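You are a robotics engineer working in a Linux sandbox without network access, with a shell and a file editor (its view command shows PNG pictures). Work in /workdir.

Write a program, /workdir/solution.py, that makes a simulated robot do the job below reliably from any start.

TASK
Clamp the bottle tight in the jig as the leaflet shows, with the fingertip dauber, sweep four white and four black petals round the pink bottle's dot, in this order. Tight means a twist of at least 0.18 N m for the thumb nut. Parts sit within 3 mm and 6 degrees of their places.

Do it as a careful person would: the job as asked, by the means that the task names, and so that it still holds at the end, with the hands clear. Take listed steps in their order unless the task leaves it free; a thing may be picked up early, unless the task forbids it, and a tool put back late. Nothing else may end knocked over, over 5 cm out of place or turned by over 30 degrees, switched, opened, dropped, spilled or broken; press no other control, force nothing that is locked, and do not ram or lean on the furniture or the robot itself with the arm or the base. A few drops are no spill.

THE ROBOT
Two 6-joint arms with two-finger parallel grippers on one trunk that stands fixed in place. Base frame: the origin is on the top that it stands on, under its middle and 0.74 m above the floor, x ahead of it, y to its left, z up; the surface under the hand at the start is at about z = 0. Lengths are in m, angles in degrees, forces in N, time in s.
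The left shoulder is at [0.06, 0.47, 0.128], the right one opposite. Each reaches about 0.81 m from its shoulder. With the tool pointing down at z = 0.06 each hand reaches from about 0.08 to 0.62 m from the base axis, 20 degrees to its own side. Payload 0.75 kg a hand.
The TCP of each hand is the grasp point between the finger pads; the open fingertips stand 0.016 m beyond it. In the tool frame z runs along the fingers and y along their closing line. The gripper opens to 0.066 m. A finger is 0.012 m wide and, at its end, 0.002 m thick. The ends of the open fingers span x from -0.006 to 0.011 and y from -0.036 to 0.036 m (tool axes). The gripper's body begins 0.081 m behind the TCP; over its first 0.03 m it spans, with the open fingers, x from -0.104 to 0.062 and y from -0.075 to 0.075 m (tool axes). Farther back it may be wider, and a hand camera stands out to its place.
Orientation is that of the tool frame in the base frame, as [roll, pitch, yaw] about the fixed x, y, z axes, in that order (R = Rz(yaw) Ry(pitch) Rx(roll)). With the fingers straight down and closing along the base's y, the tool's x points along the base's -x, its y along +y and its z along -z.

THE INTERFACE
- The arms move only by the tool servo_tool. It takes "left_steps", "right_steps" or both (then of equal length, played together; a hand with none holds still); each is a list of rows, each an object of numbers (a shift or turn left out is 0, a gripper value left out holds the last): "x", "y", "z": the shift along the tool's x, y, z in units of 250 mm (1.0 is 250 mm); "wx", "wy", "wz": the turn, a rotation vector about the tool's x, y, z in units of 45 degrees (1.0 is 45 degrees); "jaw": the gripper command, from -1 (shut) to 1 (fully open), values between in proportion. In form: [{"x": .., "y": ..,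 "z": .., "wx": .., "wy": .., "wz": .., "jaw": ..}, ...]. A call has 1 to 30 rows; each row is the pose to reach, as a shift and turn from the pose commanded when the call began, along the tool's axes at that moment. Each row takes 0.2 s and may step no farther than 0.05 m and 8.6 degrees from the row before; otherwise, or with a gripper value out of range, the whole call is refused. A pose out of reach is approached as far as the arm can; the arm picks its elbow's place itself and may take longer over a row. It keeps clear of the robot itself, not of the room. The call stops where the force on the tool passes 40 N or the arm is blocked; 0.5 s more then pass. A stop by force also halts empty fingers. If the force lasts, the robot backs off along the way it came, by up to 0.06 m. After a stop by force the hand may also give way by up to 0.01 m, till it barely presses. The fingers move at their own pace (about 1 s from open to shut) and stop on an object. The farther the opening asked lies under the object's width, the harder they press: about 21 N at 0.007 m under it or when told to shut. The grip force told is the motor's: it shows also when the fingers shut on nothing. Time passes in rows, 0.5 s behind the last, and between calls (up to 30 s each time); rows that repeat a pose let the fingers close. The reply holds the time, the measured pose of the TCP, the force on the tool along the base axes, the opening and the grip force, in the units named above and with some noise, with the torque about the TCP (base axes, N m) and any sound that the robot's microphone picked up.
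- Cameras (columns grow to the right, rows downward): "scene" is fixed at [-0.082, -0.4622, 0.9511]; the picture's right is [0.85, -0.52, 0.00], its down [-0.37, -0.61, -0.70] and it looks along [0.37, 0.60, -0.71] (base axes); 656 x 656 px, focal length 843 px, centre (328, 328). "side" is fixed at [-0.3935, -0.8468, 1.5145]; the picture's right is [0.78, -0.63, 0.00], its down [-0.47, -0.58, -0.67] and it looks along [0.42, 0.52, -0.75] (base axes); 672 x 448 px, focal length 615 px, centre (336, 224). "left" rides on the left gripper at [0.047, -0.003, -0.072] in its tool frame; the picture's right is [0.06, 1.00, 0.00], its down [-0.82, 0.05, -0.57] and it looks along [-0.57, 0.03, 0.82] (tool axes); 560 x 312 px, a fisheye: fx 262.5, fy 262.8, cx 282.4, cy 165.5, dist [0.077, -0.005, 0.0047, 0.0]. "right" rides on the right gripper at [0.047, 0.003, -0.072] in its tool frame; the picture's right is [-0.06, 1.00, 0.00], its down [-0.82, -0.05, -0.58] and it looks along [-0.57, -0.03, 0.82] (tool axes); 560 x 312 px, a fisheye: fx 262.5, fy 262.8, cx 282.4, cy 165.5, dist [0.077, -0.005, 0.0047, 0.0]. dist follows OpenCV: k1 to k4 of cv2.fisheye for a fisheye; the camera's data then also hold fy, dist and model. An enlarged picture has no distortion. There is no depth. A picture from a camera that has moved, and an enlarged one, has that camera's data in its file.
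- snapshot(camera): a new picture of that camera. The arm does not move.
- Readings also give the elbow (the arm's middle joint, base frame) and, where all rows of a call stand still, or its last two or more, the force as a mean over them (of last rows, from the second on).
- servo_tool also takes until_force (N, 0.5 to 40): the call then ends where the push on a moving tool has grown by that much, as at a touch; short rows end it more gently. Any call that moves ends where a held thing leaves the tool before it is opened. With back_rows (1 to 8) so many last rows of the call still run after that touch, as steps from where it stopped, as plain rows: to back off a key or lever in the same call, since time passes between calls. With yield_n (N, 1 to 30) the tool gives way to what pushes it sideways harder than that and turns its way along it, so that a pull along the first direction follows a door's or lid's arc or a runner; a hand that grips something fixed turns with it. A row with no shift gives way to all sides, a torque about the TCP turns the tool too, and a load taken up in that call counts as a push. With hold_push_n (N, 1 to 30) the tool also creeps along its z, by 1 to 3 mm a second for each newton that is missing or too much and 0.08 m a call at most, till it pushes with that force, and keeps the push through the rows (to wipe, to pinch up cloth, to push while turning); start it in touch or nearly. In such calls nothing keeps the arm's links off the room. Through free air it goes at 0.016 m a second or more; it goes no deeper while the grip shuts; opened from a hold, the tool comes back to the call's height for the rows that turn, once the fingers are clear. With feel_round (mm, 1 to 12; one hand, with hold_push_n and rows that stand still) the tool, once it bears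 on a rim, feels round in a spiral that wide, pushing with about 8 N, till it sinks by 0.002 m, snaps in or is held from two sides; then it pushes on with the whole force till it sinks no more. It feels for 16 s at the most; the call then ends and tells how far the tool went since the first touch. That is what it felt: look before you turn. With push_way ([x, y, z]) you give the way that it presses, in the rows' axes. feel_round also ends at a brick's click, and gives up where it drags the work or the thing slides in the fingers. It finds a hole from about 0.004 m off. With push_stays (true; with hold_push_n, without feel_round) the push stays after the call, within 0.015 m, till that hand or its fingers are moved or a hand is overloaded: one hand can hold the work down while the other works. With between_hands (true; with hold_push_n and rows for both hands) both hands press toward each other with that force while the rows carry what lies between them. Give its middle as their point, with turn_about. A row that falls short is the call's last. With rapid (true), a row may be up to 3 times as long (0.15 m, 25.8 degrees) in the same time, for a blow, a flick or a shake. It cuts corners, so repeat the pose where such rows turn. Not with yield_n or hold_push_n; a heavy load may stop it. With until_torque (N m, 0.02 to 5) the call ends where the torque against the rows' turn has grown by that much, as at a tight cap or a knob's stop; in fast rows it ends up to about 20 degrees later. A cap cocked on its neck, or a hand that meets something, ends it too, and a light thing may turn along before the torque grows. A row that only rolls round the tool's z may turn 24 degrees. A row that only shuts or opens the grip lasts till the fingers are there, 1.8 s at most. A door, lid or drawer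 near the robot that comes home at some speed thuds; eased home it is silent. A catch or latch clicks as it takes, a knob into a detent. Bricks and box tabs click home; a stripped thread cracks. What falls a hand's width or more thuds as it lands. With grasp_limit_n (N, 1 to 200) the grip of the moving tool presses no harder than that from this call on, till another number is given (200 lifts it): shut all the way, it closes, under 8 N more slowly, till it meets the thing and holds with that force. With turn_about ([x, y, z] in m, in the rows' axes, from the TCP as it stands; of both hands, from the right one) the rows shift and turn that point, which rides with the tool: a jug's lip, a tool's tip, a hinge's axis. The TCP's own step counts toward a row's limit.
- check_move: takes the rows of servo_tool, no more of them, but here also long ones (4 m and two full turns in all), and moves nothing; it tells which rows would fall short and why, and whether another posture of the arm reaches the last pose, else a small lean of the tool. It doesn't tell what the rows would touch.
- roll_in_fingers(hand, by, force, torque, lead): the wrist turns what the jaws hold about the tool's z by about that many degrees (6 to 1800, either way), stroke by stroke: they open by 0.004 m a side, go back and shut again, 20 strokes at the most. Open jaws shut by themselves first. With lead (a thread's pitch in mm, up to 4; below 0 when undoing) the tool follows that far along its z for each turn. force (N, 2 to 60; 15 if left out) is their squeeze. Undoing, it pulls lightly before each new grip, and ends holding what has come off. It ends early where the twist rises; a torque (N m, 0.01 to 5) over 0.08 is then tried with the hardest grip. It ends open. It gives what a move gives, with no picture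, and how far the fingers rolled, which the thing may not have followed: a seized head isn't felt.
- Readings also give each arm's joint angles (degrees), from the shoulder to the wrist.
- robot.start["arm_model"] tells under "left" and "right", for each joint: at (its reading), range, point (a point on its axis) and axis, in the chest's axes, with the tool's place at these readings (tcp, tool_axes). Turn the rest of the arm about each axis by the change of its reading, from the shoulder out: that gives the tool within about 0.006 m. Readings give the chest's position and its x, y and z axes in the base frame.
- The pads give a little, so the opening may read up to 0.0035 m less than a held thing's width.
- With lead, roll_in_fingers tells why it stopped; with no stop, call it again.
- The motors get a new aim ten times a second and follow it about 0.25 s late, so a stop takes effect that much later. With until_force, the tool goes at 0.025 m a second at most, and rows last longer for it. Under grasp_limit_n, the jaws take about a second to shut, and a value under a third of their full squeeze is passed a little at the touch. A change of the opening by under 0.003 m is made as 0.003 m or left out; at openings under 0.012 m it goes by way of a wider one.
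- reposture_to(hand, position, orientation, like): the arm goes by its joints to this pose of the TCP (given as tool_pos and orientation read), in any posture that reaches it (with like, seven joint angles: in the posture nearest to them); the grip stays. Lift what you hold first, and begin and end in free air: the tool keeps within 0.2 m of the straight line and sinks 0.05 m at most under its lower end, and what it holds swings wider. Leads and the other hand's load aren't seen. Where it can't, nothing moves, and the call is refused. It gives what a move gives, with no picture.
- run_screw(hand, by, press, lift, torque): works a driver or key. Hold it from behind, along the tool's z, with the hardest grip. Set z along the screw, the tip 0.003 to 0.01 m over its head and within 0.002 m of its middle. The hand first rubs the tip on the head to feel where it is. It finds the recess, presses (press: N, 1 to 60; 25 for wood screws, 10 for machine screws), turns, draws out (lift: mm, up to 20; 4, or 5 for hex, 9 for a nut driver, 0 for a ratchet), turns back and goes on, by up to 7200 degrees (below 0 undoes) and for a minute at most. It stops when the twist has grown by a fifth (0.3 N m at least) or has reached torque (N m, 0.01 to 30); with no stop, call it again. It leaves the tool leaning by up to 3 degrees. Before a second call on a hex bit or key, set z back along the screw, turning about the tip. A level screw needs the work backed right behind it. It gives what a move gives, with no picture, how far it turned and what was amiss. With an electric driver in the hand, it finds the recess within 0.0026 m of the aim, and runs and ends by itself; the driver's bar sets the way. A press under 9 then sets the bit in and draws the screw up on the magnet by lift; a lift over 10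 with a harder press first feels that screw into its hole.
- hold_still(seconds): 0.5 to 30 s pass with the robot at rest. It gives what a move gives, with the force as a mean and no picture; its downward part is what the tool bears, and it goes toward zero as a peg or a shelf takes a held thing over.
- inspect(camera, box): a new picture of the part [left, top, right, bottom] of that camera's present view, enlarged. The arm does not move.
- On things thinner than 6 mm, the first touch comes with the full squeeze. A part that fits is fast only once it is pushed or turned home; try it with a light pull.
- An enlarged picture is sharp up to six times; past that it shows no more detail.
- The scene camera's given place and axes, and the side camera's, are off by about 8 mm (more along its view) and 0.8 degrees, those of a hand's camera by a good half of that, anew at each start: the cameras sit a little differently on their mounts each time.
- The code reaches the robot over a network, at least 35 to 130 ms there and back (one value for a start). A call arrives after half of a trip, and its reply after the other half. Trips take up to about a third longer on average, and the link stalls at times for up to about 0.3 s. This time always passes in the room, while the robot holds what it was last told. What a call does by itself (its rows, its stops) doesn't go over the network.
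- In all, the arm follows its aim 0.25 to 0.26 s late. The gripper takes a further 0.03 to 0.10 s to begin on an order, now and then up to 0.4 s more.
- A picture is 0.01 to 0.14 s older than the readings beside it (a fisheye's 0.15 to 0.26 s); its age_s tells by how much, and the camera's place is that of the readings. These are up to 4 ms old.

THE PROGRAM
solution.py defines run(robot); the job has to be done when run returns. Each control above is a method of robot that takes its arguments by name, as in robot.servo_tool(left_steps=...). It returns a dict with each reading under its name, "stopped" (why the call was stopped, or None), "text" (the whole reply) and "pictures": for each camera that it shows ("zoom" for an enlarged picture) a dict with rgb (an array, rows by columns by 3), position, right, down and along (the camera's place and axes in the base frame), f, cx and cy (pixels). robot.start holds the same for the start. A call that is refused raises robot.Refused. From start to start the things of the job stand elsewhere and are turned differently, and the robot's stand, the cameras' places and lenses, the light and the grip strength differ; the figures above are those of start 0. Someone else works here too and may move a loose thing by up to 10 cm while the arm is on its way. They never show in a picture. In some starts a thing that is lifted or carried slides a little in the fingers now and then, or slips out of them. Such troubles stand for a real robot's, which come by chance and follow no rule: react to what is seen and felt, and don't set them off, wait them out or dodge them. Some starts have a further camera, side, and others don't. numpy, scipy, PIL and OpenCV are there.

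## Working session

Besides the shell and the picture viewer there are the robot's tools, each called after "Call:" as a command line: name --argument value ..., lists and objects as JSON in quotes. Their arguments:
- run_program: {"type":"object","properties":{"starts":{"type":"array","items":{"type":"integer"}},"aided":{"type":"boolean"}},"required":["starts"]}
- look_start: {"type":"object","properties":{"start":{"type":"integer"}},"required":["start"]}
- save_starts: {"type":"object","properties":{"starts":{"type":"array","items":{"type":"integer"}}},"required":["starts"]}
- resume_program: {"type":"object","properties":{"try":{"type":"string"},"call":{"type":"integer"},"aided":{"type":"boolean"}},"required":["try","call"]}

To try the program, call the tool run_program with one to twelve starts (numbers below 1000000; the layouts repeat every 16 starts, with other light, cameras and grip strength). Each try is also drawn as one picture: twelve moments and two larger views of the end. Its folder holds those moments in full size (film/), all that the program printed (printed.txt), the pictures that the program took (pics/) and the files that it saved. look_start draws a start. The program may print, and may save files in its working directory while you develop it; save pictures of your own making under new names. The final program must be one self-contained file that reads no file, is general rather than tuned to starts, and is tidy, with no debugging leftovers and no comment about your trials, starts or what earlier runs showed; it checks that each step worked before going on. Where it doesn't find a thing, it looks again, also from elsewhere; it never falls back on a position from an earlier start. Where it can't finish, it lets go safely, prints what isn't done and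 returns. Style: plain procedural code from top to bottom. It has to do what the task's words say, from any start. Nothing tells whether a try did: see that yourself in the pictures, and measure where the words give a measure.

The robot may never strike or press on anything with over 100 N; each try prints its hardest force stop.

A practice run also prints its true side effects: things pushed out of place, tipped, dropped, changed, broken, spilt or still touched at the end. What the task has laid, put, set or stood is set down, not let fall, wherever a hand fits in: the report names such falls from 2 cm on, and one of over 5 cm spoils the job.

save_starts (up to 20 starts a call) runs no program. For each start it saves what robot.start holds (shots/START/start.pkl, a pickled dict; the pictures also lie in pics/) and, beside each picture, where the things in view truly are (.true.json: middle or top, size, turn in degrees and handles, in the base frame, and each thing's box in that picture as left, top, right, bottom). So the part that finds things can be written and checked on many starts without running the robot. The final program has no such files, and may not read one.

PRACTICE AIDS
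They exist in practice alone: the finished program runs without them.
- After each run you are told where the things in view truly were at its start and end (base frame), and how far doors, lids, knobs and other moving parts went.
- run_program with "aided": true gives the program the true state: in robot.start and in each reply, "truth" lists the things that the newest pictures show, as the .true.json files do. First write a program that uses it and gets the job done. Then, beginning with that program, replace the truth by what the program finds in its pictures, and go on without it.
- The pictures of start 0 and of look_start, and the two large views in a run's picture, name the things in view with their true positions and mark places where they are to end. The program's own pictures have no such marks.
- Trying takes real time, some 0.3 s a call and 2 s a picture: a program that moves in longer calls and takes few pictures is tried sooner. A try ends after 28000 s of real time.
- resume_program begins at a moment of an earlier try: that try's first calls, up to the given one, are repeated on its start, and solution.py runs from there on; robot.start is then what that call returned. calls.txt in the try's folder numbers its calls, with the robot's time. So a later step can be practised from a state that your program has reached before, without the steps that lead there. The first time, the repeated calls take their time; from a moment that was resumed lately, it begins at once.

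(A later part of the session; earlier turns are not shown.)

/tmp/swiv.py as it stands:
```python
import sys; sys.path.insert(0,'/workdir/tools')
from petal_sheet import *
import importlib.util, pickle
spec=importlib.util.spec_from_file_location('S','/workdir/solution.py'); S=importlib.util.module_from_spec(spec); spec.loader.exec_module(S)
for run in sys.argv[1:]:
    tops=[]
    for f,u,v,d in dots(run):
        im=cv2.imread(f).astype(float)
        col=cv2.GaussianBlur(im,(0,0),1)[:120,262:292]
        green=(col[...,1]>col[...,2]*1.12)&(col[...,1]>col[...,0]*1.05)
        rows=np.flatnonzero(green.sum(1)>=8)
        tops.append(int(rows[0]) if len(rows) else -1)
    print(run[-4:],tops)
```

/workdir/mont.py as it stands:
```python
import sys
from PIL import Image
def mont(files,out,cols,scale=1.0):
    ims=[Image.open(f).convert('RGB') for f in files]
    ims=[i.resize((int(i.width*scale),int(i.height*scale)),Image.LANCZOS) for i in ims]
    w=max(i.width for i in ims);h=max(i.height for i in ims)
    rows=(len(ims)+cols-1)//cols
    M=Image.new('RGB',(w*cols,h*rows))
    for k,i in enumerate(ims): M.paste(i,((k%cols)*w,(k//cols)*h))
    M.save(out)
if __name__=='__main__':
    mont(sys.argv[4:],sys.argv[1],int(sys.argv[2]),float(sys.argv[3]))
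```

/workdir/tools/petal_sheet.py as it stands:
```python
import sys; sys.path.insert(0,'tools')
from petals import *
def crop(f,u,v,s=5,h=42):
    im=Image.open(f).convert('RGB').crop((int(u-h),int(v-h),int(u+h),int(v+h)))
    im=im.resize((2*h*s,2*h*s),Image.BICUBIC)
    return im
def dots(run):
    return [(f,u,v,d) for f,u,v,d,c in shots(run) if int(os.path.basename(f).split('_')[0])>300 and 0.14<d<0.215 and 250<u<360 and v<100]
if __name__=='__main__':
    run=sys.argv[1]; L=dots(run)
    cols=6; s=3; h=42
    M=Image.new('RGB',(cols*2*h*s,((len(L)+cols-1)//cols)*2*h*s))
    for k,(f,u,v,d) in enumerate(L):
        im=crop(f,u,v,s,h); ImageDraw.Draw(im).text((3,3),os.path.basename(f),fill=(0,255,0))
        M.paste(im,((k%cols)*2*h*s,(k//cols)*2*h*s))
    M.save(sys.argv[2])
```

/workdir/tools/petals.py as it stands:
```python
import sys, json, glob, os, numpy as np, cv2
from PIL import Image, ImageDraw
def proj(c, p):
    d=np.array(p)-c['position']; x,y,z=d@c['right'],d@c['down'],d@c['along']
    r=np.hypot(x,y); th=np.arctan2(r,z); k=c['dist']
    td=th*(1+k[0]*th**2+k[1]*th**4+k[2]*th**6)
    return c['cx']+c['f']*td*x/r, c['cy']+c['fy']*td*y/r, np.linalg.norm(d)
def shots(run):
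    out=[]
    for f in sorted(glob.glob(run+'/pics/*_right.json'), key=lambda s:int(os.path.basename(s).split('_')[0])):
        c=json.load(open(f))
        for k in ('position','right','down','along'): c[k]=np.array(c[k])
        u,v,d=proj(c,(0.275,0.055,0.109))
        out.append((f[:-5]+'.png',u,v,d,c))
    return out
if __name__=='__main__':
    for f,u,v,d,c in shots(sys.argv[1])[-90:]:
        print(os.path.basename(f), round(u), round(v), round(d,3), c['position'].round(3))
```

Call:
run_program --starts '[1212,1229,1246,1263,1280,1297,1314,1331,1348,1365,1382,1399]'

```text
start 1212: the program ran to its end; ended at 1701 s after 1329 calls; force stops 0; side effects: none; picture: runs/084_start1212/film.png
truly, at the start (base frame, m): bottle saddle middle [0.423, 0.564, 0.023], turned -116.0 degrees; end stop middle [0.43, 0.485, 0.043], turned -90.0 degrees; bottle saddle middle [0.259, 0.381, 0.023], turned -17.0 degrees; end stop middle [0.43, 0.385, 0.043], turned -90.0 degrees; neck rest middle [0.351, 0.299, 0.037], turned -112.0 degrees; clamp bar middle [0.316, 0.535, 0.007], turned -94.0 degrees; pink bottle middle [0.43, 0.1, 0.04], turned 0.0 degrees; thumb nut middle [0.258, 0.476, 0.009], turned 143.0 degrees; thumb nut middle [0.354, 0.102, 0.009], turned -43.0 degrees; fingertip dauber middle [0.432, -0.125, 0.05], turned -90.0 degrees; drying rack middle [0.28, -0.285, 0.014], turned -90.0 degrees; resin palette middle [0.424, -0.28, 0.008], turned 89.0 degrees; drying rack leaflet middle [0.624, -0.335, 0.133], turned -90.0 degrees; jig leaflet middle [0.623, 0.151, 0.133], turned -93.0 degrees
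truly, at the end (base frame, m): bottle saddle middle [0.275, 0.095, 0.029], turned 90.0 degrees; end stop middle [0.275, -0.044, 0.045], turned -90.0 degrees; bottle saddle middle [0.275, 0.005, 0.029], turned 90.0 degrees; end stop middle [0.275, 0.265, 0.045], turned -90.0 degrees; neck rest middle [0.274, 0.201, 0.055], turned -90.0 degrees; clamp bar middle [0.274, 0.199, 0.099], turned -90.0 degrees; pink bottle middle [0.275, 0.11, 0.073], turned 0.0 degrees; thumb nut middle [0.239, 0.2, 0.115], turned 100.0 degrees; thumb nut middle [0.311, 0.2, 0.115], turned 94.0 degrees; fingertip dauber middle [0.432, -0.125, 0.05], turned -92.0 degrees; drying rack middle [0.28, -0.285, 0.014], turned -90.0 degrees; resin palette middle [0.425, -0.278, 0.008], turned 90.0 degrees; drying rack leaflet middle [0.624, -0.335, 0.133], turned -90.0 degrees; jig leaflet middle [0.623, 0.151, 0.133], turned -93.0 degrees
Trouble: the end stop does not sit right
The bottle is clamped and the petals are painted.

start 1229: the program ran to its end; ended at 1647 s after 1383 calls; force stops 0; side effects: none; picture: runs/084_start1229/film.png
truly, at the start (base frame, m): bottle saddle middle [0.11, 0.187, 0.023], turned 165.0 degrees; end stop middle [0.43, 0.485, 0.043], turned -90.0 degrees; bottle saddle middle [0.357, 0.26, 0.023], turned -4.0 degrees; end stop middle [0.43, 0.385, 0.043], turned -90.0 degrees; neck rest middle [0.228, 0.434, 0.037], turned -103.0 degrees; clamp bar middle [0.27, 0.537, 0.007], turned 31.0 degrees; pink bottle middle [0.43, 0.1, 0.04], turned 0.0 degrees; thumb nut middle [0.494, 0.538, 0.009], turned -174.0 degrees; thumb nut middle [0.453, 0.289, 0.009], turned 67.0 degrees; fingertip dauber middle [0.432, -0.125, 0.05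], turned -90.0 degrees; drying rack middle [0.28, -0.285, 0.014], turned -90.0 degrees; resin palette middle [0.417, -0.27, 0.008], turned 94.0 degrees; drying rack leaflet middle [0.624, -0.335, 0.133], turned -90.0 degrees
truly, at the end (base frame, m): bottle saddle middle [0.275, 0.005, 0.029], turned -90.0 degrees; end stop middle [0.275, -0.045, 0.045], turned -90.0 degrees; bottle saddle middle [0.275, 0.095, 0.029], turned 90.0 degrees; end stop middle [0.275, 0.264, 0.045], turned -90.0 degrees; neck rest middle [0.275, 0.201, 0.055], turned -90.0 degrees; clamp bar middle [0.274, 0.201, 0.099], turned 90.0 degrees; pink bottle middle [0.275, 0.11, 0.073], turned 0.0 degrees; thumb nut middle [0.239, 0.2, 0.115], turned -128.0 degrees; thumb nut middle [0.311, 0.2, 0.115], turned 112.0 degrees; fingertip dauber middle [0.43, -0.124, 0.05], turned -91.0 degrees; drying rack middle [0.28, -0.285, 0.014], turned -90.0 degrees; resin palette middle [0.419, -0.268, 0.008], turned 94.0 degrees; drying rack leaflet middle [0.624, -0.335, 0.133], turned -90.0 degrees
Trouble: the dauber's block is not where it was
The bottle is clamped and the petals are painted.

start 1246: the program ran to its end; ended at 1854 s after 1521 calls; force stops 0; side effects: none; picture: runs/084_start1246/film.png
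truly, at the start (base frame, m): bottle saddle middle [0.374, 0.563, 0.023], turned 175.0 degrees; end stop middle [0.43, 0.485, 0.043], turned -90.0 degrees; bottle saddle middle [0.321, 0.336, 0.023], turned -122.0 degrees; end stop middle [0.43, 0.385, 0.043], turned -90.0 degrees; neck rest middle [0.329, 0.439, 0.037], turned -63.0 degrees; clamp bar middle [0.147, 0.301, 0.007], turned -86.0 degrees; pink bottle middle [0.43, 0.1, 0.04], turned 0.0 degrees; thumb nut middle [0.235, 0.531, 0.009], turned -94.0 degrees; thumb nut middle [0.426, 0.565, 0.009], turned -12.0 degrees; fingertip dauber middle [0.432, -0.125, 0.05], turned -90.0 degrees; drying rack middle [0.28, -0.285, 0.014], turned -90.0 degrees; resin palette middle [0.425, -0.259, 0.008], turned 97.0 degrees; drying rack leaflet middle [0.624, -0.335, 0.133], turned -90.0 degrees
truly, at the end (base frame, m): bottle saddle middle [0.275, 0.095, 0.029], turned -90.0 degrees; end stop middle [0.275, -0.045, 0.045], turned -90.0 degrees; bottle saddle middle [0.275, 0.005, 0.029], turned -90.0 degrees; end stop middle [0.275, 0.264, 0.045], turned -90.0 degrees; neck rest middle [0.274, 0.199, 0.055], turned -90.0 degrees; clamp bar middle [0.275, 0.2, 0.099], turned -90.0 degrees; pink bottle middle [0.275, 0.11, 0.073], turned 0.0 degrees; thumb nut middle [0.239, 0.2, 0.115], turned -159.0 degrees; thumb nut middle [0.311, 0.2, 0.115], turned 8.0 degrees; fingertip dauber middle [0.429, -0.123, 0.05], turned -90.0 degrees; drying rack middle [0.28, -0.285, 0.014], turned -90.0 degrees; resin palette middle [0.428, -0.255, 0.008], turned 96.0 degrees; drying rack leaflet middle [0.624, -0.335, 0.133], turned -90.0 degrees
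The bottle is clamped and the petals are painted.

start 1263: the program ran to its end; ended at 1811 s after 1414 calls; force stops 0; side effects: none; picture: runs/084_start1263/film.png
truly, at the start (base frame, m): bottle saddle middle [0.345, 0.256, 0.023], turned 168.0 degrees; end stop middle [0.43, 0.485, 0.043], turned -90.0 degrees; bottle saddle middle [0.457, 0.28, 0.023], turned 78.0 degrees; end stop middle [0.43, 0.385, 0.043], turned -90.0 degrees; neck rest middle [0.331, 0.415, 0.037], turned 21.0 degrees; clamp bar middle [0.282, 0.515, 0.007], turned -75.0 degrees; pink bottle middle [0.43, 0.1, 0.04], turned 0.0 degrees; thumb nut middle [0.142, 0.289, 0.009], turned 105.0 degrees; thumb nut middle [0.246, 0.407, 0.009], turned 159.0 degrees; fingertip dauber middle [0.432, -0.125, 0.05], turned -90.0 degrees; drying rack middle [0.28, -0.285, 0.014], turned -90.0 degrees; resin palette middle [0.451, -0.26, 0.008], turned 92.0 degrees; drying rack leaflet middle [0.624, -0.335, 0.133], turned -90.0 degrees; jig leaflet middle [0.624, 0.11, 0.133], turned -90.0 degrees
truly, at the end (base frame, m): bottle saddle middle [0.275, 0.095, 0.029], turned -90.0 degrees; end stop middle [0.275, -0.045, 0.045], turned -90.0 degrees; bottle saddle middle [0.275, 0.005, 0.029], turned 90.0 degrees; end stop middle [0.275, 0.264, 0.045], turned -90.0 degrees; neck rest middle [0.275, 0.199, 0.055], turned 90.0 degrees; clamp bar middle [0.275, 0.2, 0.099], turned -90.0 degrees; pink bottle middle [0.275, 0.11, 0.073], turned 0.0 degrees; thumb nut middle [0.311, 0.2, 0.115], turned 156.0 degrees; thumb nut middle [0.239, 0.2, 0.115], turned 99.0 degrees; fingertip dauber middle [0.429, -0.123, 0.05], turned -91.0 degrees; drying rack middle [0.28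, -0.285, 0.014], turned -90.0 degrees; resin palette middle [0.455, -0.256, 0.008], turned 92.0 degrees; drying rack leaflet middle [0.624, -0.335, 0.133], turned -90.0 degrees; jig leaflet middle [0.624, 0.11, 0.133], turned -90.0 degrees
Trouble: the end stop does not sit right
The bottle is clamped and the petals are painted.

start 1280: the program ran to its end; ended at 1675 s after 1373 calls; force stops 0; side effects: none; picture: runs/084_start1280/film.png
truly, at the start (base frame, m): bottle saddle middle [0.499, 0.213, 0.023], turned 6.0 degrees; end stop middle [0.43, 0.485, 0.043], turned -90.0 degrees; bottle saddle middle [0.304, 0.399, 0.023], turned 152.0 degrees; end stop middle [0.43, 0.385, 0.043], turned -90.0 degrees; neck rest middle [0.177, 0.31, 0.037], turned -140.0 degrees; clamp bar middle [0.203, 0.471, 0.007], turned 158.0 degrees; pink bottle middle [0.43, 0.1, 0.04], turned 0.0 degrees; thumb nut middle [0.361, 0.246, 0.009], turned -58.0 degrees; thumb nut middle [0.463, 0.581, 0.009], turned -14.0 degrees; fingertip dauber middle [0.432, -0.125, 0.05], turned -90.0 degrees; drying rack middle [0.28, -0.285, 0.014], turned -90.0 degrees; resin palette middle [0.445, -0.273, 0.008], turned 82.0 degrees; drying rack leaflet middle [0.624, -0.335, 0.133], turned -90.0 degrees
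truly, at the end (base frame, m): bottle saddle middle [0.275, 0.095, 0.029], turned -90.0 degrees; end stop middle [0.275, -0.045, 0.045], turned -90.0 degrees; bottle saddle middle [0.275, 0.005, 0.029], turned 90.0 degrees; end stop middle [0.275, 0.264, 0.045], turned -90.0 degrees; neck rest middle [0.274, 0.2, 0.055], turned -91.0 degrees; clamp bar middle [0.276, 0.2, 0.099], turned -90.0 degrees; pink bottle middle [0.275, 0.109, 0.073], turned 0.0 degrees; thumb nut middle [0.239, 0.2, 0.115], turned -96.0 degrees; thumb nut middle [0.311, 0.2, 0.115], turned -8.0 degrees; fingertip dauber middle [0.431, -0.127, 0.05], turned -90.0 degrees; drying rack middle [0.28, -0.285, 0.014], turned -90.0 degrees; resin palette middle [0.449, -0.271, 0.008], turned 82.0 degrees; drying rack leaflet middle [0.624, -0.335, 0.133], turned -90.0 degrees
The bottle is clamped and the petals are painted.

start 1297: the program ran to its end; ended at 1669 s after 1292 calls; force stops 0; side effects: none; picture: runs/084_start1297/film.png
truly, at the start (base frame, m): bottle saddle middle [0.369, 0.304, 0.023], turned 68.0 degrees; end stop middle [0.43, 0.485, 0.043], turned -90.0 degrees; bottle saddle middle [0.31, 0.461, 0.023], turned -38.0 degrees; end stop middle [0.43, 0.385, 0.043], turned -90.0 degrees; neck rest middle [0.462, 0.56, 0.037], turned -70.0 degrees; clamp bar middle [0.126, 0.354, 0.007], turned 116.0 degrees; pink bottle middle [0.43, 0.1, 0.04], turned 0.0 degrees; thumb nut middle [0.347, 0.161, 0.009], turned 160.0 degrees; thumb nut middle [0.326, 0.555, 0.009], turned -57.0 degrees; fingertip dauber middle [0.432, -0.125, 0.05], turned -90.0 degrees; drying rack middle [0.28, -0.285, 0.014], turned -90.0 degrees; resin palette middle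 [0.461, -0.279, 0.008], turned 85.0 degrees; drying rack leaflet middle [0.624, -0.335, 0.133], turned -90.0 degrees; jig leaflet middle [0.61, 0.12, 0.133], turned -93.0 degrees
truly, at the end (base frame, m): bottle saddle middle [0.275, 0.005, 0.029], turned 90.0 degrees; end stop middle [0.275, -0.045, 0.045], turned -90.0 degrees; bottle saddle middle [0.275, 0.095, 0.029], turned -90.0 degrees; end stop middle [0.275, 0.264, 0.045], turned -90.0 degrees; neck rest middle [0.275, 0.2, 0.055], turned -90.0 degrees; clamp bar middle [0.276, 0.199, 0.099], turned -90.0 degrees; pink bottle middle [0.275, 0.111, 0.073], turned 0.0 degrees; thumb nut middle [0.311, 0.2, 0.115], turned 62.0 degrees; thumb nut middle [0.239, 0.2, 0.115], turned -30.0 degrees; fingertip dauber middle [0.43, -0.127, 0.05], turned -91.0 degrees; drying rack middle [0.28, -0.285, 0.014], turned -90.0 degrees; resin palette middle [0.465, -0.275, 0.008], turned 85.0 degrees; drying rack leaflet middle [0.624, -0.335, 0.133], turned -90.0 degrees; jig leaflet middle [0.61, 0.12, 0.133], turned -93.0 degrees
The bottle is clamped and the petals are painted.

start 1314: the program ran to its end; ended at 1608 s after 1369 calls; force stops 0; side effects: none; picture: runs/084_start1314/film.png
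truly, at the start (base frame, m): bottle saddle middle [0.284, 0.468, 0.023], turned 129.0 degrees; end stop middle [0.43, 0.485, 0.043], turned -90.0 degrees; bottle saddle middle [0.357, 0.154, 0.023], turned 157.0 degrees; end stop middle [0.43, 0.385, 0.043], turned -90.0 degrees; neck rest middle [0.202, 0.376, 0.037], turned 78.0 degrees; clamp bar middle [0.388, 0.556, 0.007], turned -24.0 degrees; pink bottle middle [0.43, 0.1, 0.04], turned 0.0 degrees; thumb nut middle [0.339, 0.364, 0.009], turned 77.0 degrees; thumb nut middle [0.318, 0.53, 0.009], turned -18.0 degrees; fingertip dauber middle [0.432, -0.125, 0.05], turned -90.0 degrees; drying rack middle [0.28, -0.285, 0.014], turned -90.0 degrees; resin palette middle [0.442, -0.254, 0.008], turned 99.0 degrees; drying rack leaflet middle [0.624, -0.335, 0.133], turned -90.0 degrees
truly, at the end (base frame, m): bottle saddle middle [0.275, 0.005, 0.029], turned 90.0 degrees; end stop middle [0.275, -0.044, 0.045], turned -90.0 degrees; bottle saddle middle [0.275, 0.095, 0.029], turned 90.0 degrees; end stop middle [0.275, 0.264, 0.045], turned -90.0 degrees; neck rest middle [0.274, 0.2, 0.055], turned 89.0 degrees; clamp bar middle [0.275, 0.2, 0.099], turned 90.0 degrees; pink bottle middle [0.275, 0.11, 0.073], turned 0.0 degrees; thumb nut middle [0.239, 0.2, 0.115], turned 57.0 degrees; thumb nut middle [0.311, 0.2, 0.115], turned 11.0 degrees; fingertip dauber middle [0.431, -0.124, 0.05], turned -91.0 degrees; drying rack middle [0.28, -0.285, 0.014], turned -90.0 degrees; resin palette middle [0.44, -0.253, 0.008], turned 101.0 degrees; drying rack leaflet middle [0.624, -0.335, 0.133], turned -90.0 degrees
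The bottle is clamped and the petals are painted.

start 1331: the program ran to its end; ended at 1732 s after 1390 calls; force stops 0; side effects: none; picture: runs/084_start1331/film.png
truly, at the start (base frame, m): bottle saddle middle [0.354, 0.31, 0.023], turned -164.0 degrees; end stop middle [0.43, 0.485, 0.043], turned -90.0 degrees; bottle saddle middle [0.395, 0.562, 0.023], turned 116.0 degrees; end stop middle [0.43, 0.385, 0.043], turned -90.0 degrees; neck rest middle [0.314, 0.436, 0.037], turned -29.0 degrees; clamp bar middle [0.291, 0.521, 0.007], turned 86.0 degrees; pink bottle middle [0.43, 0.1, 0.04], turned 0.0 degrees; thumb nut middle [0.157, 0.269, 0.009], turned -81.0 degrees; thumb nut middle [0.168, 0.352, 0.009], turned 146.0 degrees; fingertip dauber middle [0.432, -0.125, 0.05], turned -90.0 degrees; drying rack middle [0.28, -0.285, 0.014], turned -90.0 degrees; resin palette middle [0.42, -0.23, 0.008], turned 93.0 degrees; drying rack leaflet middle [0.624, -0.335, 0.133], turned -90.0 degrees
truly, at the end (base frame, m): bottle saddle middle [0.275, 0.005, 0.029], turned -90.0 degrees; end stop middle [0.275, -0.045, 0.045], turned -90.0 degrees; bottle saddle middle [0.275, 0.095, 0.029], turned 90.0 degrees; end stop middle [0.275, 0.264, 0.045], turned -90.0 degrees; neck rest middle [0.276, 0.2, 0.055], turned -90.0 degrees; clamp bar middle [0.276, 0.2, 0.099], turned 90.0 degrees; pink bottle middle [0.275, 0.11, 0.073], turned 0.0 degrees; thumb nut middle [0.239, 0.2, 0.115], turned -82.0 degrees; thumb nut middle [0.311, 0.2, 0.115], turned 157.0 degrees; fingertip dauber middle [0.429, -0.127, 0.05], turned -92.0 degrees; drying rack middle [0.28, -0.285, 0.014], turned -90.0 degrees; drying rack leaflet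 middle [0.624, -0.335, 0.133], turned -90.0 degrees; resin palette middle [0.426, -0.225, 0.008], turned 93.0 degrees
The bottle is clamped and the petals are painted.

start 1348: the program ran to its end; ended at 1745 s after 1444 calls; force stops 0; side effects: none; picture: runs/084_start1348/film.png
truly, at the start (base frame, m): bottle saddle middle [0.3, 0.547, 0.023], turned 85.0 degrees; end stop middle [0.43, 0.485, 0.043], turned -90.0 degrees; bottle saddle middle [0.339, 0.398, 0.023], turned -89.0 degrees; end stop middle [0.43, 0.385, 0.043], turned -90.0 degrees; neck rest middle [0.199, 0.275, 0.037], turned -33.0 degrees; clamp bar middle [0.213, 0.516, 0.007], turned 153.0 degrees; pink bottle middle [0.43, 0.1, 0.04], turned 0.0 degrees; thumb nut middle [0.337, 0.442, 0.009], turned -75.0 degrees; thumb nut middle [0.153, 0.356, 0.009], turned -85.0 degrees; fingertip dauber middle [0.432, -0.125, 0.05], turned -90.0 degrees; drying rack middle [0.28, -0.285, 0.014], turned -90.0 degrees; resin palette middle [0.426, -0.295, 0.008], turned 81.0 degrees; drying rack leaflet middle [0.624, -0.335, 0.133], turned -90.0 degrees
truly, at the end (base frame, m): bottle saddle middle [0.275, 0.095, 0.029], turned -90.0 degrees; end stop middle [0.275, -0.045, 0.045], turned 90.0 degrees; bottle saddle middle [0.275, 0.005, 0.029], turned -90.0 degrees; end stop middle [0.275, 0.264, 0.045], turned -90.0 degrees; neck rest middle [0.276, 0.2, 0.055], turned 90.0 degrees; clamp bar middle [0.275, 0.2, 0.099], turned -90.0 degrees; pink bottle middle [0.275, 0.111, 0.073], turned 0.0 degrees; thumb nut middle [0.239, 0.2, 0.115], turned -117.0 degrees; thumb nut middle [0.311, 0.2, 0.115], turned -85.0 degrees; fingertip dauber middle [0.431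, -0.127, 0.05], turned -90.0 degrees; drying rack middle [0.28, -0.285, 0.014], turned -90.0 degrees; resin palette middle [0.429, -0.292, 0.008], turned 81.0 degrees; drying rack leaflet middle [0.624, -0.335, 0.133], turned -90.0 degrees
Trouble: the end stop has turned in the fingers
The bottle is clamped and the petals are painted.

start 1365: the program ran to its end; ended at 1729 s after 1457 calls; force stops 0; side effects: none; picture: runs/084_start1365/film.png
truly, at the start (base frame, m): bottle saddle middle [0.105, 0.258, 0.023], turned 15.0 degrees; end stop middle [0.43, 0.485, 0.043], turned -90.0 degrees; bottle saddle middle [0.44, 0.57, 0.023], turned -126.0 degrees; end stop middle [0.43, 0.385, 0.043], turned -90.0 degrees; neck rest middle [0.283, 0.346, 0.037], turned 71.0 degrees; clamp bar middle [0.232, 0.46, 0.007], turned -83.0 degrees; pink bottle middle [0.43, 0.1, 0.04], turned 0.0 degrees; thumb nut middle [0.358, 0.274, 0.009], turned -19.0 degrees; thumb nut middle [0.234, 0.58, 0.009], turned -96.0 degrees; fingertip dauber middle [0.432, -0.125, 0.05], turned -90.0 degrees; drying rack middle [0.28, -0.285, 0.014], turned -90.0 degrees; drying rack leaflet middle [0.624, -0.335, 0.133], turned -90.0 degrees; resin palette middle [0.442, -0.235, 0.008], turned 77.0 degrees
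truly, at the end (base frame, m): bottle saddle middle [0.275, 0.005, 0.029], turned 90.0 degrees; end stop middle [0.275, -0.045, 0.045], turned -90.0 degrees; bottle saddle middle [0.275, 0.095, 0.029], turned -90.0 degrees; end stop middle [0.275, 0.264, 0.045], turned -90.0 degrees; neck rest middle [0.276, 0.199, 0.055], turned 90.0 degrees; clamp bar middle [0.276, 0.199, 0.099], turned -90.0 degrees; pink bottle middle [0.275, 0.109, 0.073], turned 0.0 degrees; thumb nut middle [0.239, 0.2, 0.115], turned -72.0 degrees; thumb nut middle [0.311, 0.2, 0.115], turned -164.0 degrees; fingertip dauber middle [0.428, -0.127, 0.05], turned -91.0 degrees; drying rack middle [0.28, -0.285, 0.014], turned -90.0 degrees; drying rack leaflet middle [0.624, -0.335, 0.133], turned -90.0 degrees; resin palette middle [0.445, -0.231, 0.008], turned 77.0 degrees
Trouble: the thumb nut is not where it was
Trouble: the dauber's tip meets nothing
Trouble: the dauber's tip meets nothing
Trouble: the dauber's tip meets nothing
Trouble: the dauber's tip meets nothing
Trouble: the dauber's tip meets nothing
Trouble: the dauber's tip meets nothing
Stopped: the dauber's tip meets nothing. Not done: black petals, dauber back in its block.

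start 1382: the program ran to its end; ended at 1945 s after 1544 calls; force stops 0; side effects: none; picture: runs/084_start1382/film.png
truly, at the start (base frame, m): bottle saddle middle [0.435, 0.574, 0.023], turned -80.0 degrees; end stop middle [0.43, 0.485, 0.043], turned -90.0 degrees; bottle saddle middle [0.305, 0.396, 0.023], turned 165.0 degrees; end stop middle [0.43, 0.385, 0.043], turned -90.0 degrees; neck rest middle [0.223, 0.45, 0.037], turned -35.0 degrees; clamp bar middle [0.325, 0.564, 0.007], turned -82.0 degrees; pink bottle middle [0.43, 0.1, 0.04], turned 0.0 degrees; thumb nut middle [0.295, 0.502, 0.009], turned 156.0 degrees; thumb nut middle [0.109, 0.269, 0.009], turned 45.0 degrees; fingertip dauber middle [0.432, -0.125, 0.05], turned -90.0 degrees; drying rack middle [0.28, -0.285, 0.014], turned -90.0 degrees; jig leaflet middle [0.626, 0.13, 0.133], turned -88.0 degrees; drying rack leaflet middle [0.624, -0.335, 0.133], turned -90.0 degrees; resin palette middle [0.456, -0.229, 0.008], turned 98.0 degrees
truly, at the end (base frame, m): bottle saddle middle [0.275, 0.095, 0.029], turned -90.0 degrees; end stop middle [0.275, -0.045, 0.045], turned -90.0 degrees; bottle saddle middle [0.275, 0.005, 0.029], turned 90.0 degrees; end stop middle [0.275, 0.265, 0.045], turned -90.0 degrees; neck rest middle [0.276, 0.199, 0.055], turned 90.0 degrees; clamp bar middle [0.275, 0.2, 0.099], turned 90.0 degrees; pink bottle middle [0.275, 0.109, 0.073], turned 0.0 degrees; thumb nut middle [0.311, 0.2, 0.115], turned -131.0 degrees; thumb nut middle [0.239, 0.2, 0.115], turned 54.0 degrees; fingertip dauber middle [0.431, -0.124, 0.05], turned -92.0 degrees; drying rack middle [0.28, -0.285, 0.014], turned -90.0 degrees; jig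 leaflet middle [0.626, 0.13, 0.133], turned -88.0 degrees; drying rack leaflet middle [0.624, -0.335, 0.133], turned -90.0 degrees; resin palette middle [0.458, -0.227, 0.008], turned 98.0 degrees
Trouble: the thumb nut is not where it was
The bottle is clamped and the petals are painted.

start 1399: the program ran to its end; ended at 1716 s after 1437 calls; force stops 0; side effects: none; picture: runs/084_start1399/film.png
truly, at the start (base frame, m): bottle saddle middle [0.32, 0.441, 0.023], turned 58.0 degrees; end stop middle [0.43, 0.485, 0.043], turned -90.0 degrees; bottle saddle middle [0.219, 0.518, 0.023], turned 6.0 degrees; end stop middle [0.43, 0.385, 0.043], turned -90.0 degrees; neck rest middle [0.122, 0.347, 0.037], turned 133.0 degrees; clamp bar middle [0.502, 0.534, 0.007], turned -178.0 degrees; pink bottle middle [0.43, 0.1, 0.04], turned 0.0 degrees; thumb nut middle [0.22, 0.357, 0.009], turned -105.0 degrees; thumb nut middle [0.167, 0.181, 0.009], turned 65.0 degrees; fingertip dauber middle [0.432, -0.125, 0.05], turned -90.0 degrees; drying rack middle [0.28, -0.285, 0.014], turned -90.0 degrees; drying rack leaflet middle [0.624, -0.335, 0.133], turned -90.0 degrees; resin palette middle [0.462, -0.232, 0.008], turned 90.0 degrees
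truly, at the end (base frame, m): bottle saddle middle [0.275, 0.005, 0.029], turned 90.0 degrees; end stop middle [0.275, -0.046, 0.045], turned 90.0 degrees; bottle saddle middle [0.275, 0.095, 0.029], turned -90.0 degrees; end stop middle [0.275, 0.264, 0.045], turned -90.0 degrees; neck rest middle [0.276, 0.2, 0.055], turned 90.0 degrees; clamp bar middle [0.274, 0.199, 0.099], turned -90.0 degrees; pink bottle middle [0.275, 0.11, 0.073], turned 0.0 degrees; thumb nut middle [0.239, 0.2, 0.115], turned -117.0 degrees; thumb nut middle [0.311, 0.2, 0.115], turned 150.0 degrees; fingertip dauber middle [0.431, -0.124, 0.05], turned -90.0 degrees; drying rack middle [0.28, -0.285, 0.014], turned -90.0 degrees; drying rack leaflet middle [0.624, -0.335, 0.133], turned -90.0 degrees; resin palette middle [0.464, -0.23, 0.008], turned 91.0 degrees
Trouble: the end stop has turned in the fingers
The bottle is clamped and the petals are painted.
```

```bash
cd /workdir && md5sum solution.py && python3 tools/petals.py runs/084_start1365 | tail -62; python3 /tmp/swiv.py runs/084_start*; grep -n "snapshot\|hold_still" runs/084_start1365/calls.txt | tail -60 | cut -d: -f2 | tr '\n' ';'
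```

```text
bdc0c619d1d2a244557638a9b48f6d23  solution.py
014_right.png 296 208 0.259 [ 0.214 -0.147  0.26 ]
017_right.png 299 76 0.166 [0.278 0.03  0.274]
020_right.png 239 179 0.205 [ 0.388 -0.05   0.244]
023_right.png 229 120 0.258 [0.12  0.005 0.309]
025_right.png 345 48 0.202 [0.23  0.    0.298]
029_right.png 311 96 0.176 [0.262 0.046 0.284]
032_right.png 226 45 0.149 [ 0.237 -0.006  0.239]
036_right.png 631 -1 0.561 [ 0.416 -0.446  0.32 ]
038_right.png 637 19 0.489 [ 0.385 -0.375  0.315]
040_right.png 576 109 0.427 [ 0.387 -0.294  0.329]
043_right.png 503 118 0.356 [ 0.325 -0.234  0.311]
045_right.png 430 196 0.318 [ 0.295 -0.169  0.333]
1008_right.png 640 4 0.561 [ 0.41  -0.442  0.33 ]
1010_right.png 644 17 0.488 [ 0.392 -0.374  0.308]
1012_right.png 574 108 0.43 [ 0.386 -0.297  0.331]
1014_right.png 507 117 0.353 [ 0.328 -0.232  0.308]
1016_right.png 431 195 0.321 [ 0.295 -0.172  0.335]
1019_right.png 612 194 0.266 [ 0.341 -0.202  0.125]
1021_right.png 646 207 0.259 [ 0.356 -0.191  0.106]
1034_right.png 643 150 0.254 [ 0.368 -0.179  0.143]
1036_right.png 650 128 0.428 [ 0.367 -0.358  0.173]
1038_right.png 602 143 0.308 [ 0.297 -0.247  0.169]
1055_right.png 288 124 0.241 [ 0.184 -0.119  0.249]
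1057_right.png 332 39 0.201 [ 0.261 -0.074  0.263]
1059_right.png 335 49 0.193 [ 0.262 -0.071  0.255]
1089_right.png 335 50 0.19 [ 0.262 -0.07   0.252]
1091_right.png 649 132 0.425 [ 0.365 -0.356  0.167]
1111_right.png 287 128 0.243 [ 0.181 -0.121  0.248]
1113_right.png 332 41 0.2 [ 0.261 -0.073  0.262]
1143_right.png 334 51 0.187 [ 0.262 -0.067  0.25 ]
1145_right.png 650 134 0.429 [ 0.364 -0.361  0.166]
1165_right.png 289 124 0.242 [ 0.185 -0.12   0.25 ]
1167_right.png 330 38 0.2 [ 0.259 -0.07   0.264]
1195_right.png 337 50 0.188 [ 0.264 -0.068  0.251]
1197_right.png 647 134 0.426 [ 0.361 -0.359  0.167]
1217_right.png 287 129 0.243 [ 0.182 -0.121  0.247]
1220_right.png 331 40 0.199 [ 0.26  -0.072  0.262]
1257_right.png 336 49 0.187 [ 0.264 -0.067  0.25 ]
1259_right.png 650 133 0.429 [ 0.365 -0.36   0.167]
1281_right.png 688 188 0.334 [ 0.366 -0.266  0.11 ]
1283_right.png 678 165 0.335 [ 0.366 -0.266  0.131]
1285_right.png 655 130 0.43 [ 0.368 -0.36   0.174]
1309_right.png 681 187 0.333 [ 0.363 -0.266  0.11 ]
1311_right.png 672 167 0.335 [ 0.364 -0.268  0.129]
1313_right.png 655 131 0.427 [ 0.366 -0.358  0.172]
1333_right.png 684 190 0.334 [ 0.363 -0.267  0.106]
1335_right.png 674 169 0.335 [ 0.363 -0.268  0.126]
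1337_right.png 658 131 0.427 [ 0.369 -0.356  0.173]
1357_right.png 681 190 0.334 [ 0.362 -0.267  0.108]
1359_right.png 670 166 0.335 [ 0.361 -0.268  0.129]
1361_right.png 656 132 0.427 [ 0.368 -0.357  0.172]
1383_right.png 685 187 0.334 [ 0.366 -0.266  0.109]
1385_right.png 674 165 0.335 [ 0.365 -0.268  0.129]
1388_right.png 657 134 0.426 [ 0.366 -0.356  0.17 ]
1406_right.png 681 190 0.331 [ 0.362 -0.264  0.107]
1408_right.png 671 167 0.332 [ 0.361 -0.265  0.128]
1411_right.png 625 110 0.257 [ 0.367 -0.178  0.166]
1412_right.png 625 110 0.257 [ 0.367 -0.178  0.166]
1415_right.png 642 143 0.254 [ 0.366 -0.179  0.144]
1464_right.png 636 134 0.254 [ 0.367 -0.178  0.151]
1472_right.png 643 143 0.253 [ 0.369 -0.177  0.145]
1519_right.png 576 139 0.279 [ 0.334 -0.209  0.179]
1212 [72, 72, 73, 72, 72, 72, 72, 71, 72, 70, 71, 70, 70, 70, 70, 70, 70]
1229 [62, 62, 62, 61, 59, 58, 58, 53, 53, 50, 51, 50, 49, 48, 47, 44, 43]
1246 [81, 81, 83, 83, 80, 78, 76, 75, 74, 72, 72, 71, 72, 70, 65, 65, 64]
1263 [74, 74, 74, 73, 72, 72, 72, 72, 72, 71, 71, 71, 71, 70, 67, 67, 67]
1280 [88, 88, 88, 88, 87, 87, 86, 86, 87, 85, 86, 85, 85, 85, 84, 83, 83]
1297 [68, 68, 69, 68, 66, 66, 66, 66, 66, 64, 65, 64, 65, 64, 62, 62, 62]
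1314 [66, 66, 66, 63, 61, 60, 60, 59, 59, 57, 58, 56, 56, 55, 53, 51, 51]
1331 [75, 75, 75, 74, 73, 73, 73, 72, 72, 70, 70, 70, 70, 69, 70, 69, 69]
1348 [65, 65, 64, 64, 62, 60, 59, 58, 58, 56, 57, 53, 53, 50, 49, 44, 45]
1365 [91, 91, 91, 91, 90, 90, 90, 82, 82]
1382 [81, 81, 81, 81, 80, 79, 79, 79, 80, 79, 79, 79, 78, 77, 77, 76, 77]
1399 [85, 85, 85, 85, 84, 84, 84, 84, 84, 82, 83, 82, 82, 82, 80, 80, 81]
902 1166.1 s snapshot;911 1177.0 s snapshot;931 1199.6 s snapshot;940 1207.4 s snapshot;952 1222.0 s snapshot;954 1223.7 s snapshot;956 1225.4 s snapshot;958 1227.3 s snapshot;960 1230.5 s snapshot;963 1237.5 s snapshot;965 1240.3 s snapshot;977 1252.9 s snapshot;979 1256.2 s snapshot;981 1259.2 s snapshot;998 1278.1 s snapshot;1000 1281.0 s snapshot;1002 1283.0 s snapshot;1031 1309.6 s snapshot;1033 1315.0 s snapshot;1053 1336.6 s snapshot;1055 1339.5 s snapshot;1085 1367.1 s snapshot;1087 1372.6 s snapshot;1106 1393.7 s snapshot;1108 1396.6 s snapshot;1136 1422.5 s snapshot;1138 1428.0 s snapshot;1158 1449.7 s snapshot;1160 1452.7 s snapshot;1197 1485.2 s snapshot;1199 1490.7 s snapshot;1219 1509.4 s hold_still;1221 1511.0 s snapshot;1223 1512.8 s snapshot;1225 1515.2 s snapshot;1246 1534.7 s hold_still;1248 1536.3 s snapshot;1250 1538.1 s snapshot;1252 1540.5 s snapshot;1270 1557.5 s hold_still;1272 1559.1 s snapshot;1274 1560.9 s snapshot;1276 1563.3 s snapshot;1294 1580.7 s hold_still;1296 1582.3 s snapshot;1298 1584.1 s snapshot;1300 1586.5 s snapshot;1320 1605.6 s hold_still;1322 1607.2 s snapshot;1324 1609.0 s snapshot;1326 1611.4 s snapshot;1342 1627.1 s hold_still;1344 1628.8 s snapshot;1346 1630.6 s snapshot;1349 1638.7 s snapshot;1350 1639.5 s snapshot;1353 1642.1 s snapshot;1402 1679.6 s snapshot;1410 1685.7 s snapshot;1456 1724.2 s snapshot;
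```

```bash
cd /workdir && P=runs/084_start1365/pics; python3 mont.py /tmp/v/m1365.png 3 1.0 $P/1021_right.png $P/1034_right.png $P/1036_right.png $P/1038_right.png $P/1197_right.png $P/1257_right.png $P/1259_right.png $P/1281_right.png $P/1283_right.png $P/1285_right.png $P/1406_right.png $P/1519_right.png
```

```text
(no output)
```

View /tmp/v/m1365.png

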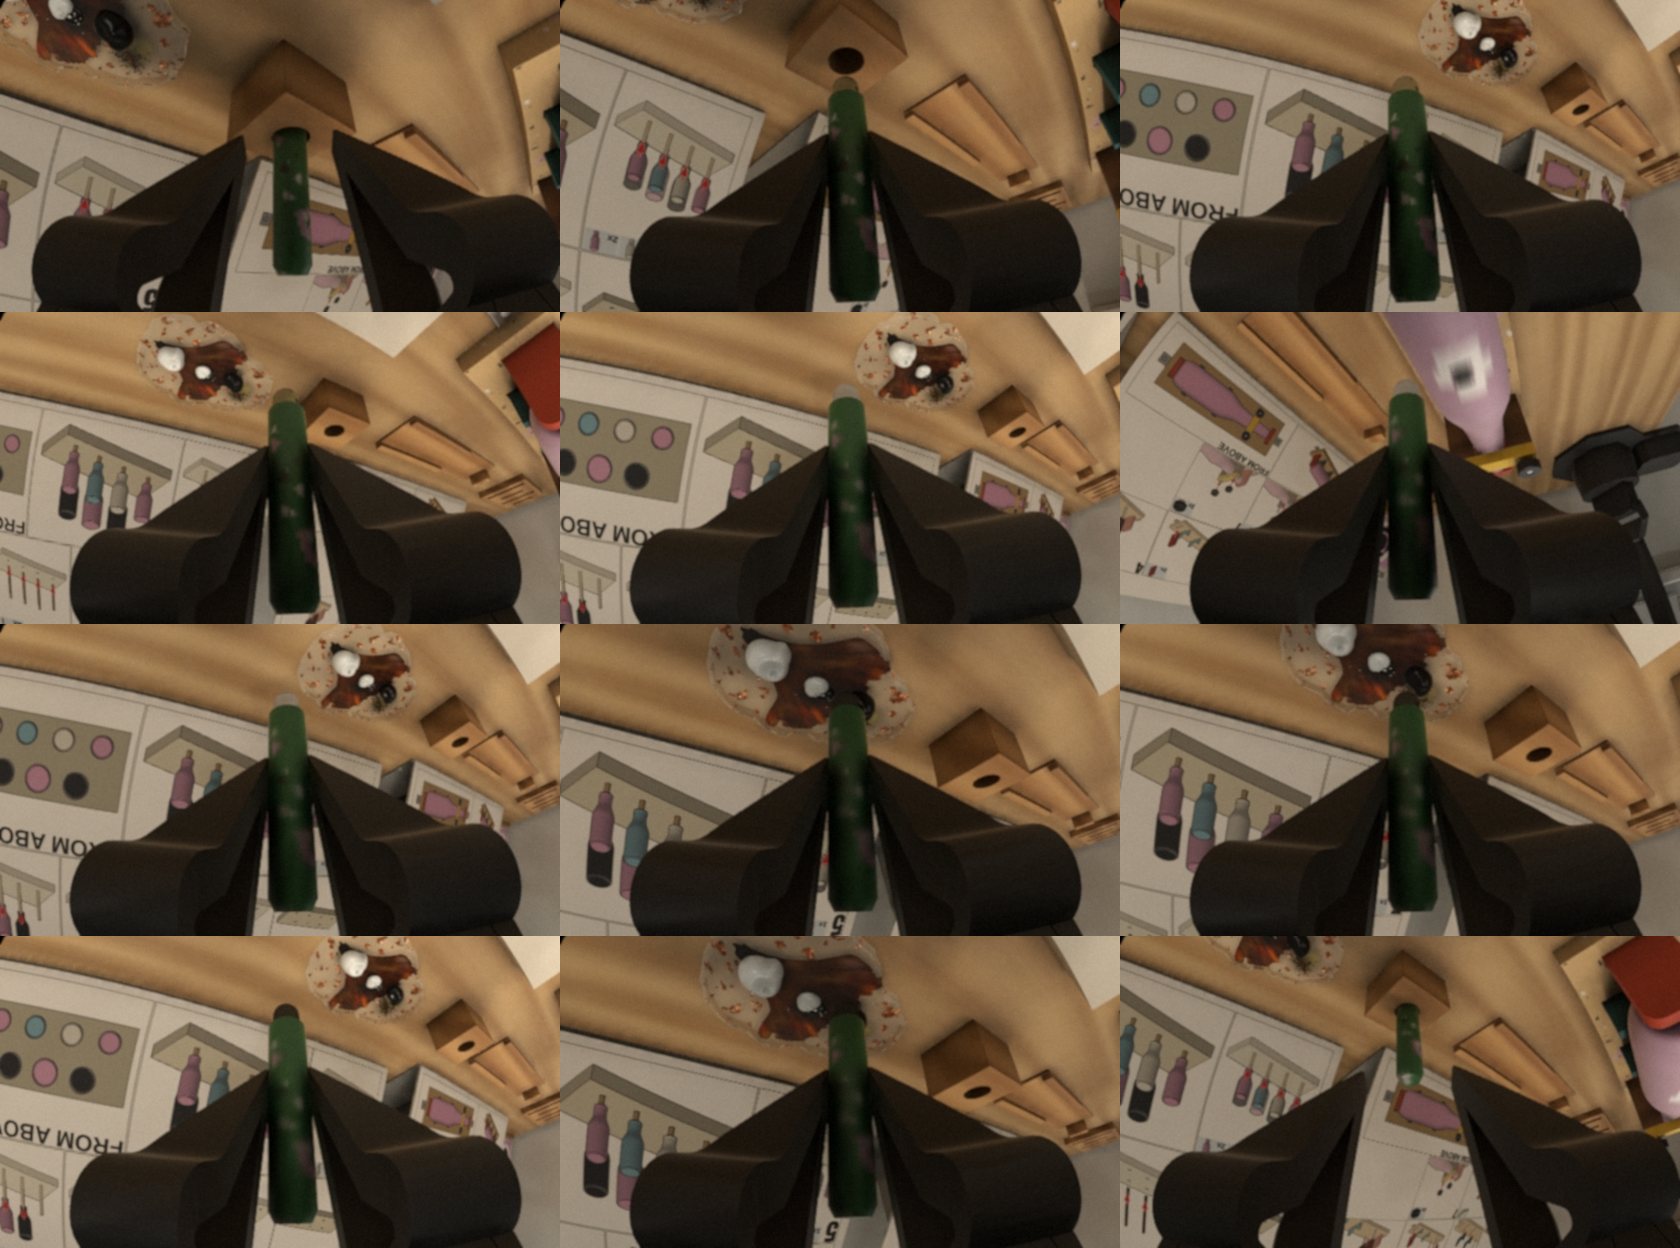

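```bash
cd /workdir && grep -n "^def find_paints" -A48 src/g_survey.py; grep -h -A14 "^leads" runs/083_start60/log.txt | grep -B12 "^dip" | head -70
```

```text
203:def find_paints(views, middle, reach):
204-    """The palette's big white and big black blob of paint within reach of a place, or None."""
205-    x, y = np.meshgrid(*[np.arange(-reach, reach, MM) + centre for centre in middle[:2]])
206-    cells, peaks = np.stack([x, y, np.full_like(x, 12 * MM)], -1), []
207-    for colour, radius in ((WHITE, 9.5), (BLACK, 7)):
208-        seen = share(views, [of_colour(view, colour) for view in views], cells)
209-        round_spot = standing_out(seen, 0.6 * radius, 1.2 * radius)
210-        tops = (round_spot == cv2.dilate(round_spot, np.ones((11, 11)))) & (round_spot > 0.12)
211-        peaks.append(list(zip(round_spot[tops], cells[tops])))
212-    pairs = [(white * black, {"white": a, "black": b}) for (white, a), (black, b) in product(*peaks)
213-             if 0.044 < np.linalg.norm(a - b) < 0.058 and white * black > 0.07]
214-    debug("    paints", [(round(float(v), 3), p["white"][:2] / MM, p["black"][:2] / MM) for v, p in sorted(pairs, key=lambda pair: -pair[0])[:3]])
215-    return max(pairs, key=lambda pair: pair[0])[1] if pairs else None
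216-
217-
218-def find_loose(arm, room, fan, needed, views=(), upset=False):
219-    """Finds anew the needed parts that are not in the jig; where some are missing, looks from other places too.
220-
221-    After an upset, parts may have fallen over, also on the jig's plate. Returns the views.
222-    """
223-    kept = [part for part in room["parts"] if part is arm["load"] or not any(part["kind"] is sort for sort, _ in needed)
224-            or (covers(room["jig"], part["pose"][:3, 3], 0) and not has_fallen(part))]
225-    views = list(views)
226-    for aside in (0, 10):
227-        if aside or not views:
228-            views += look_round(arm, room, fan, aside)
229-        room["parts"], missing = list(kept), 0
230-        for sort, count in needed:
231-            count -= sum(part["kind"] is sort for part in kept)
232-            any_posture = upset and bool(sort["holds"])
233-            found = find_parts(arm, room, views, sort, count, any_posture, any_posture and aside > 0) if count else []
234-            room["parts"] += found
235-            missing += count - len(found)
236-        if not missing:
237-            break
238-    return views
239-
240-
241-def loose(room, sort):
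242-    """The parts of a sort that are not yet fitted."""
243-    parts = [part for part in room["parts"] if part["kind"] is sort and not part.get("fitted")]
244-    if not parts:
245-        raise Failed("the %s is not found" % sort["name"])
246-    return parts
247-
248-
249-def forget(room, part):
250-    room["parts"] = [other for other in room["parts"] if other is not part]
leads [-2.28 -1.66 -3.58 -3.26 -3.2 ]
   down [-0.58  0.8   4.12] [ 0.58 -0.79 -0.63]
   down [-0.11  1.01  4.11] [ 0.12 -1.   -2.  ]
   down [-0.11  1.19  3.55] [ 0.11 -1.18 -3.45]
dip [-0.11  1.19  3.55]
--
  r 14.6 a 10 h -0.5 extra [ 0.41 -2.26  0.  ] lead [ 0.83 -7.22 -2.45]
  r 14.6 a 17 h -0.2 extra [ 0.29 -2.58  0.  ] lead [ 0.95 -7.18 -2.93]
  r 15.2 a 24 h -0.4 extra [ 0.42 -2.77  0.  ] lead [ 1.49 -6.52 -2.86]
  r 15.6 a 35 h -0.7 extra [ 0.26 -2.52  0.  ] lead [ 1.   -4.37 -2.29]
  r 15.0 a 39 h -0.6 extra [ 0.67 -2.97  0.  ] lead [ 2.37 -4.14 -3.19]
  r 14.7 a 46 h -0.8 extra [ 0.71 -3.32  0.  ] lead [ 1.8  -4.85 -2.82]
  r 15.0 a 57 h -0.7 extra [ 0.49 -3.44  0.  ] lead [ 1.18 -4.16 -2.8 ]
--
leads [-3.05 -2.72 -2.12 -3.13 -2.65]
   down [0.05 1.41 3.68] [-0.04 -1.4  -0.8 ]
   down [2.02 0.54 3.38] [-2.01 -0.53 -1.71]
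   down [2.65 1.2  3.12] [-2.65 -1.19 -3.75]
dip [2.65 1.2  3.12]
--
  r 15.5 a 178 h -1.3 extra [ 0.68 -2.09  0.  ] lead [ 1.67 -8.07 -2.59]
  r 16.0 a 176 h -1.2 extra [ 0.63 -2.89  0.  ] lead [ 1.29 -9.13 -2.73]
  r 15.8 a 171 h -1.2 extra [ 0.56 -3.35  0.  ] lead [ 1.06 -9.07 -2.61]
  r 15.7 a 170 h -1.3 extra [ 0.6  -4.37  0.  ] lead [  1.26 -10.61  -2.72]
  r 15.8 a 165 h -1.3 extra [ 0.48 -4.82  0.  ] lead [  0.91 -10.19  -2.61]
  r 15.5 a 164 h -1.4 extra [ 0.51 -5.75  0.  ] lead [  1.06 -11.57  -2.66]
  r 14.8 a 141 h -1.4 extra [ 0.89 -4.2   0.  ] lead [ 2.03 -6.23 -1.88]
--
leads [-2.59 -2.48 -2.32 -3.45 -2.89]
   down [0.17 1.16 3.95] [-0.16 -1.16 -0.79]
   down [0.4  1.65 3.24] [-0.39 -1.64 -1.29]
   down [2.13 2.54 2.87] [-2.12 -2.53 -3.64]
dip [2.13 2.54 2.87]
--
  r 14.6 a 206 h 1.0 extra [0.65 1.69 0.  ] lead [ 1.35  5.03 -2.59]
  r 14.7 a 210 h 1.2 extra [0.47 2.07 0.  ] lead [ 0.51  5.1  -3.09]
  r 14.9 a 218 h 1.0 extra [0.54 2.17 0.  ] lead [ 0.93  4.27 -2.67]
  r 14.9 a 223 h 0.9 extra [0.33 2.37 0.  ] lead [ 0.25  3.7  -2.68]
  r 14.4 a 230 h 1.2 extra [0.34 2.66 0.  ] lead [ 0.57  3.52 -2.98]
  r 14.5 a 238 h 1.1 extra [0.39 2.89 0.  ] lead [ 0.7   3.7  -2.87]
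--
leads [3.5  4.27 3.87 3.   2.56]
   down [0.06 0.25 3.97] [-0.04 -0.23  0.13]
   down [0.64 1.08 3.09] [-0.63 -1.07 -1.13]
   down [0.81 1.3  3.27] [-0.8  -1.29 -2.19]
   down [0.91 1.32 2.93] [-0.9  -1.31 -3.68]
dip [0.91 1.32 2.93]
--
  r 14.8 a -38 h -0.2 extra [1.43 2.42 0.  ] lead [ 2.16  6.15 -2.86]
  r 15.3 a -50 h -0.3 extra [1.23 2.07 0.  ] lead [ 1.75  4.6  -2.27]
  r 15.6 a -57 h -0.0 extra [1.42 2.1  0.  ] lead [ 2.76  4.38 -2.94]
  r 14.8 a -65 h -0.1 extra [1.28 2.29 0.  ] lead [ 2.31  3.94 -3.26]
--
leads [3.57 4.06 3.68 3.17 2.26]
   down [0.27 0.5  5.33] [-0.26 -0.5  -0.99]
   down [0.78 0.78 4.11] [-0.77 -0.78 -0.78]
   down [0.29 0.64 2.56] [-0.28 -0.63 -0.46]
   down [-0.07  0.45  1.73] [ 0.08 -0.45 -1.18]
   down [0.63 0.92 1.55] [-0.62 -0.91 -1.83]
   down [1.31 1.08 1.3 ] [-1.3  -1.07 -3.76]
dip [1.31 1.08 1.3 ]
--
  r 13.1 a -27 h -0.3 extra [ 0.1  -2.72  0.  ] lead [  0.55 -10.36  -2.5 ]
  r 13.4 a -13 h -0.3 extra [ 0.07 -2.22  0.  ] lead [ 0.71 -8.57 -2.68]
  r 13.5 a -2 h -0.6 extra [ 0.09 -2.03  0.  ] lead [ 0.98 -7.53 -2.42]
  r 13.1 a 5 h -0.5 extra [ 0.16 -2.3   0.  ] lead [ 1.22 -7.33 -2.69]
  r 13.2 a 16 h -0.7 extra [ 0.08 -2.26  0.  ] lead [ 0.86 -6.43 -2.49]
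  r 13.4 a 21 h -0.4 extra [ 0.41 -2.59  0.  ] lead [ 1.87 -6.23 -3.09]
--
leads [-2.98 -2.54 -2.93 -3.67 -3.63]
```

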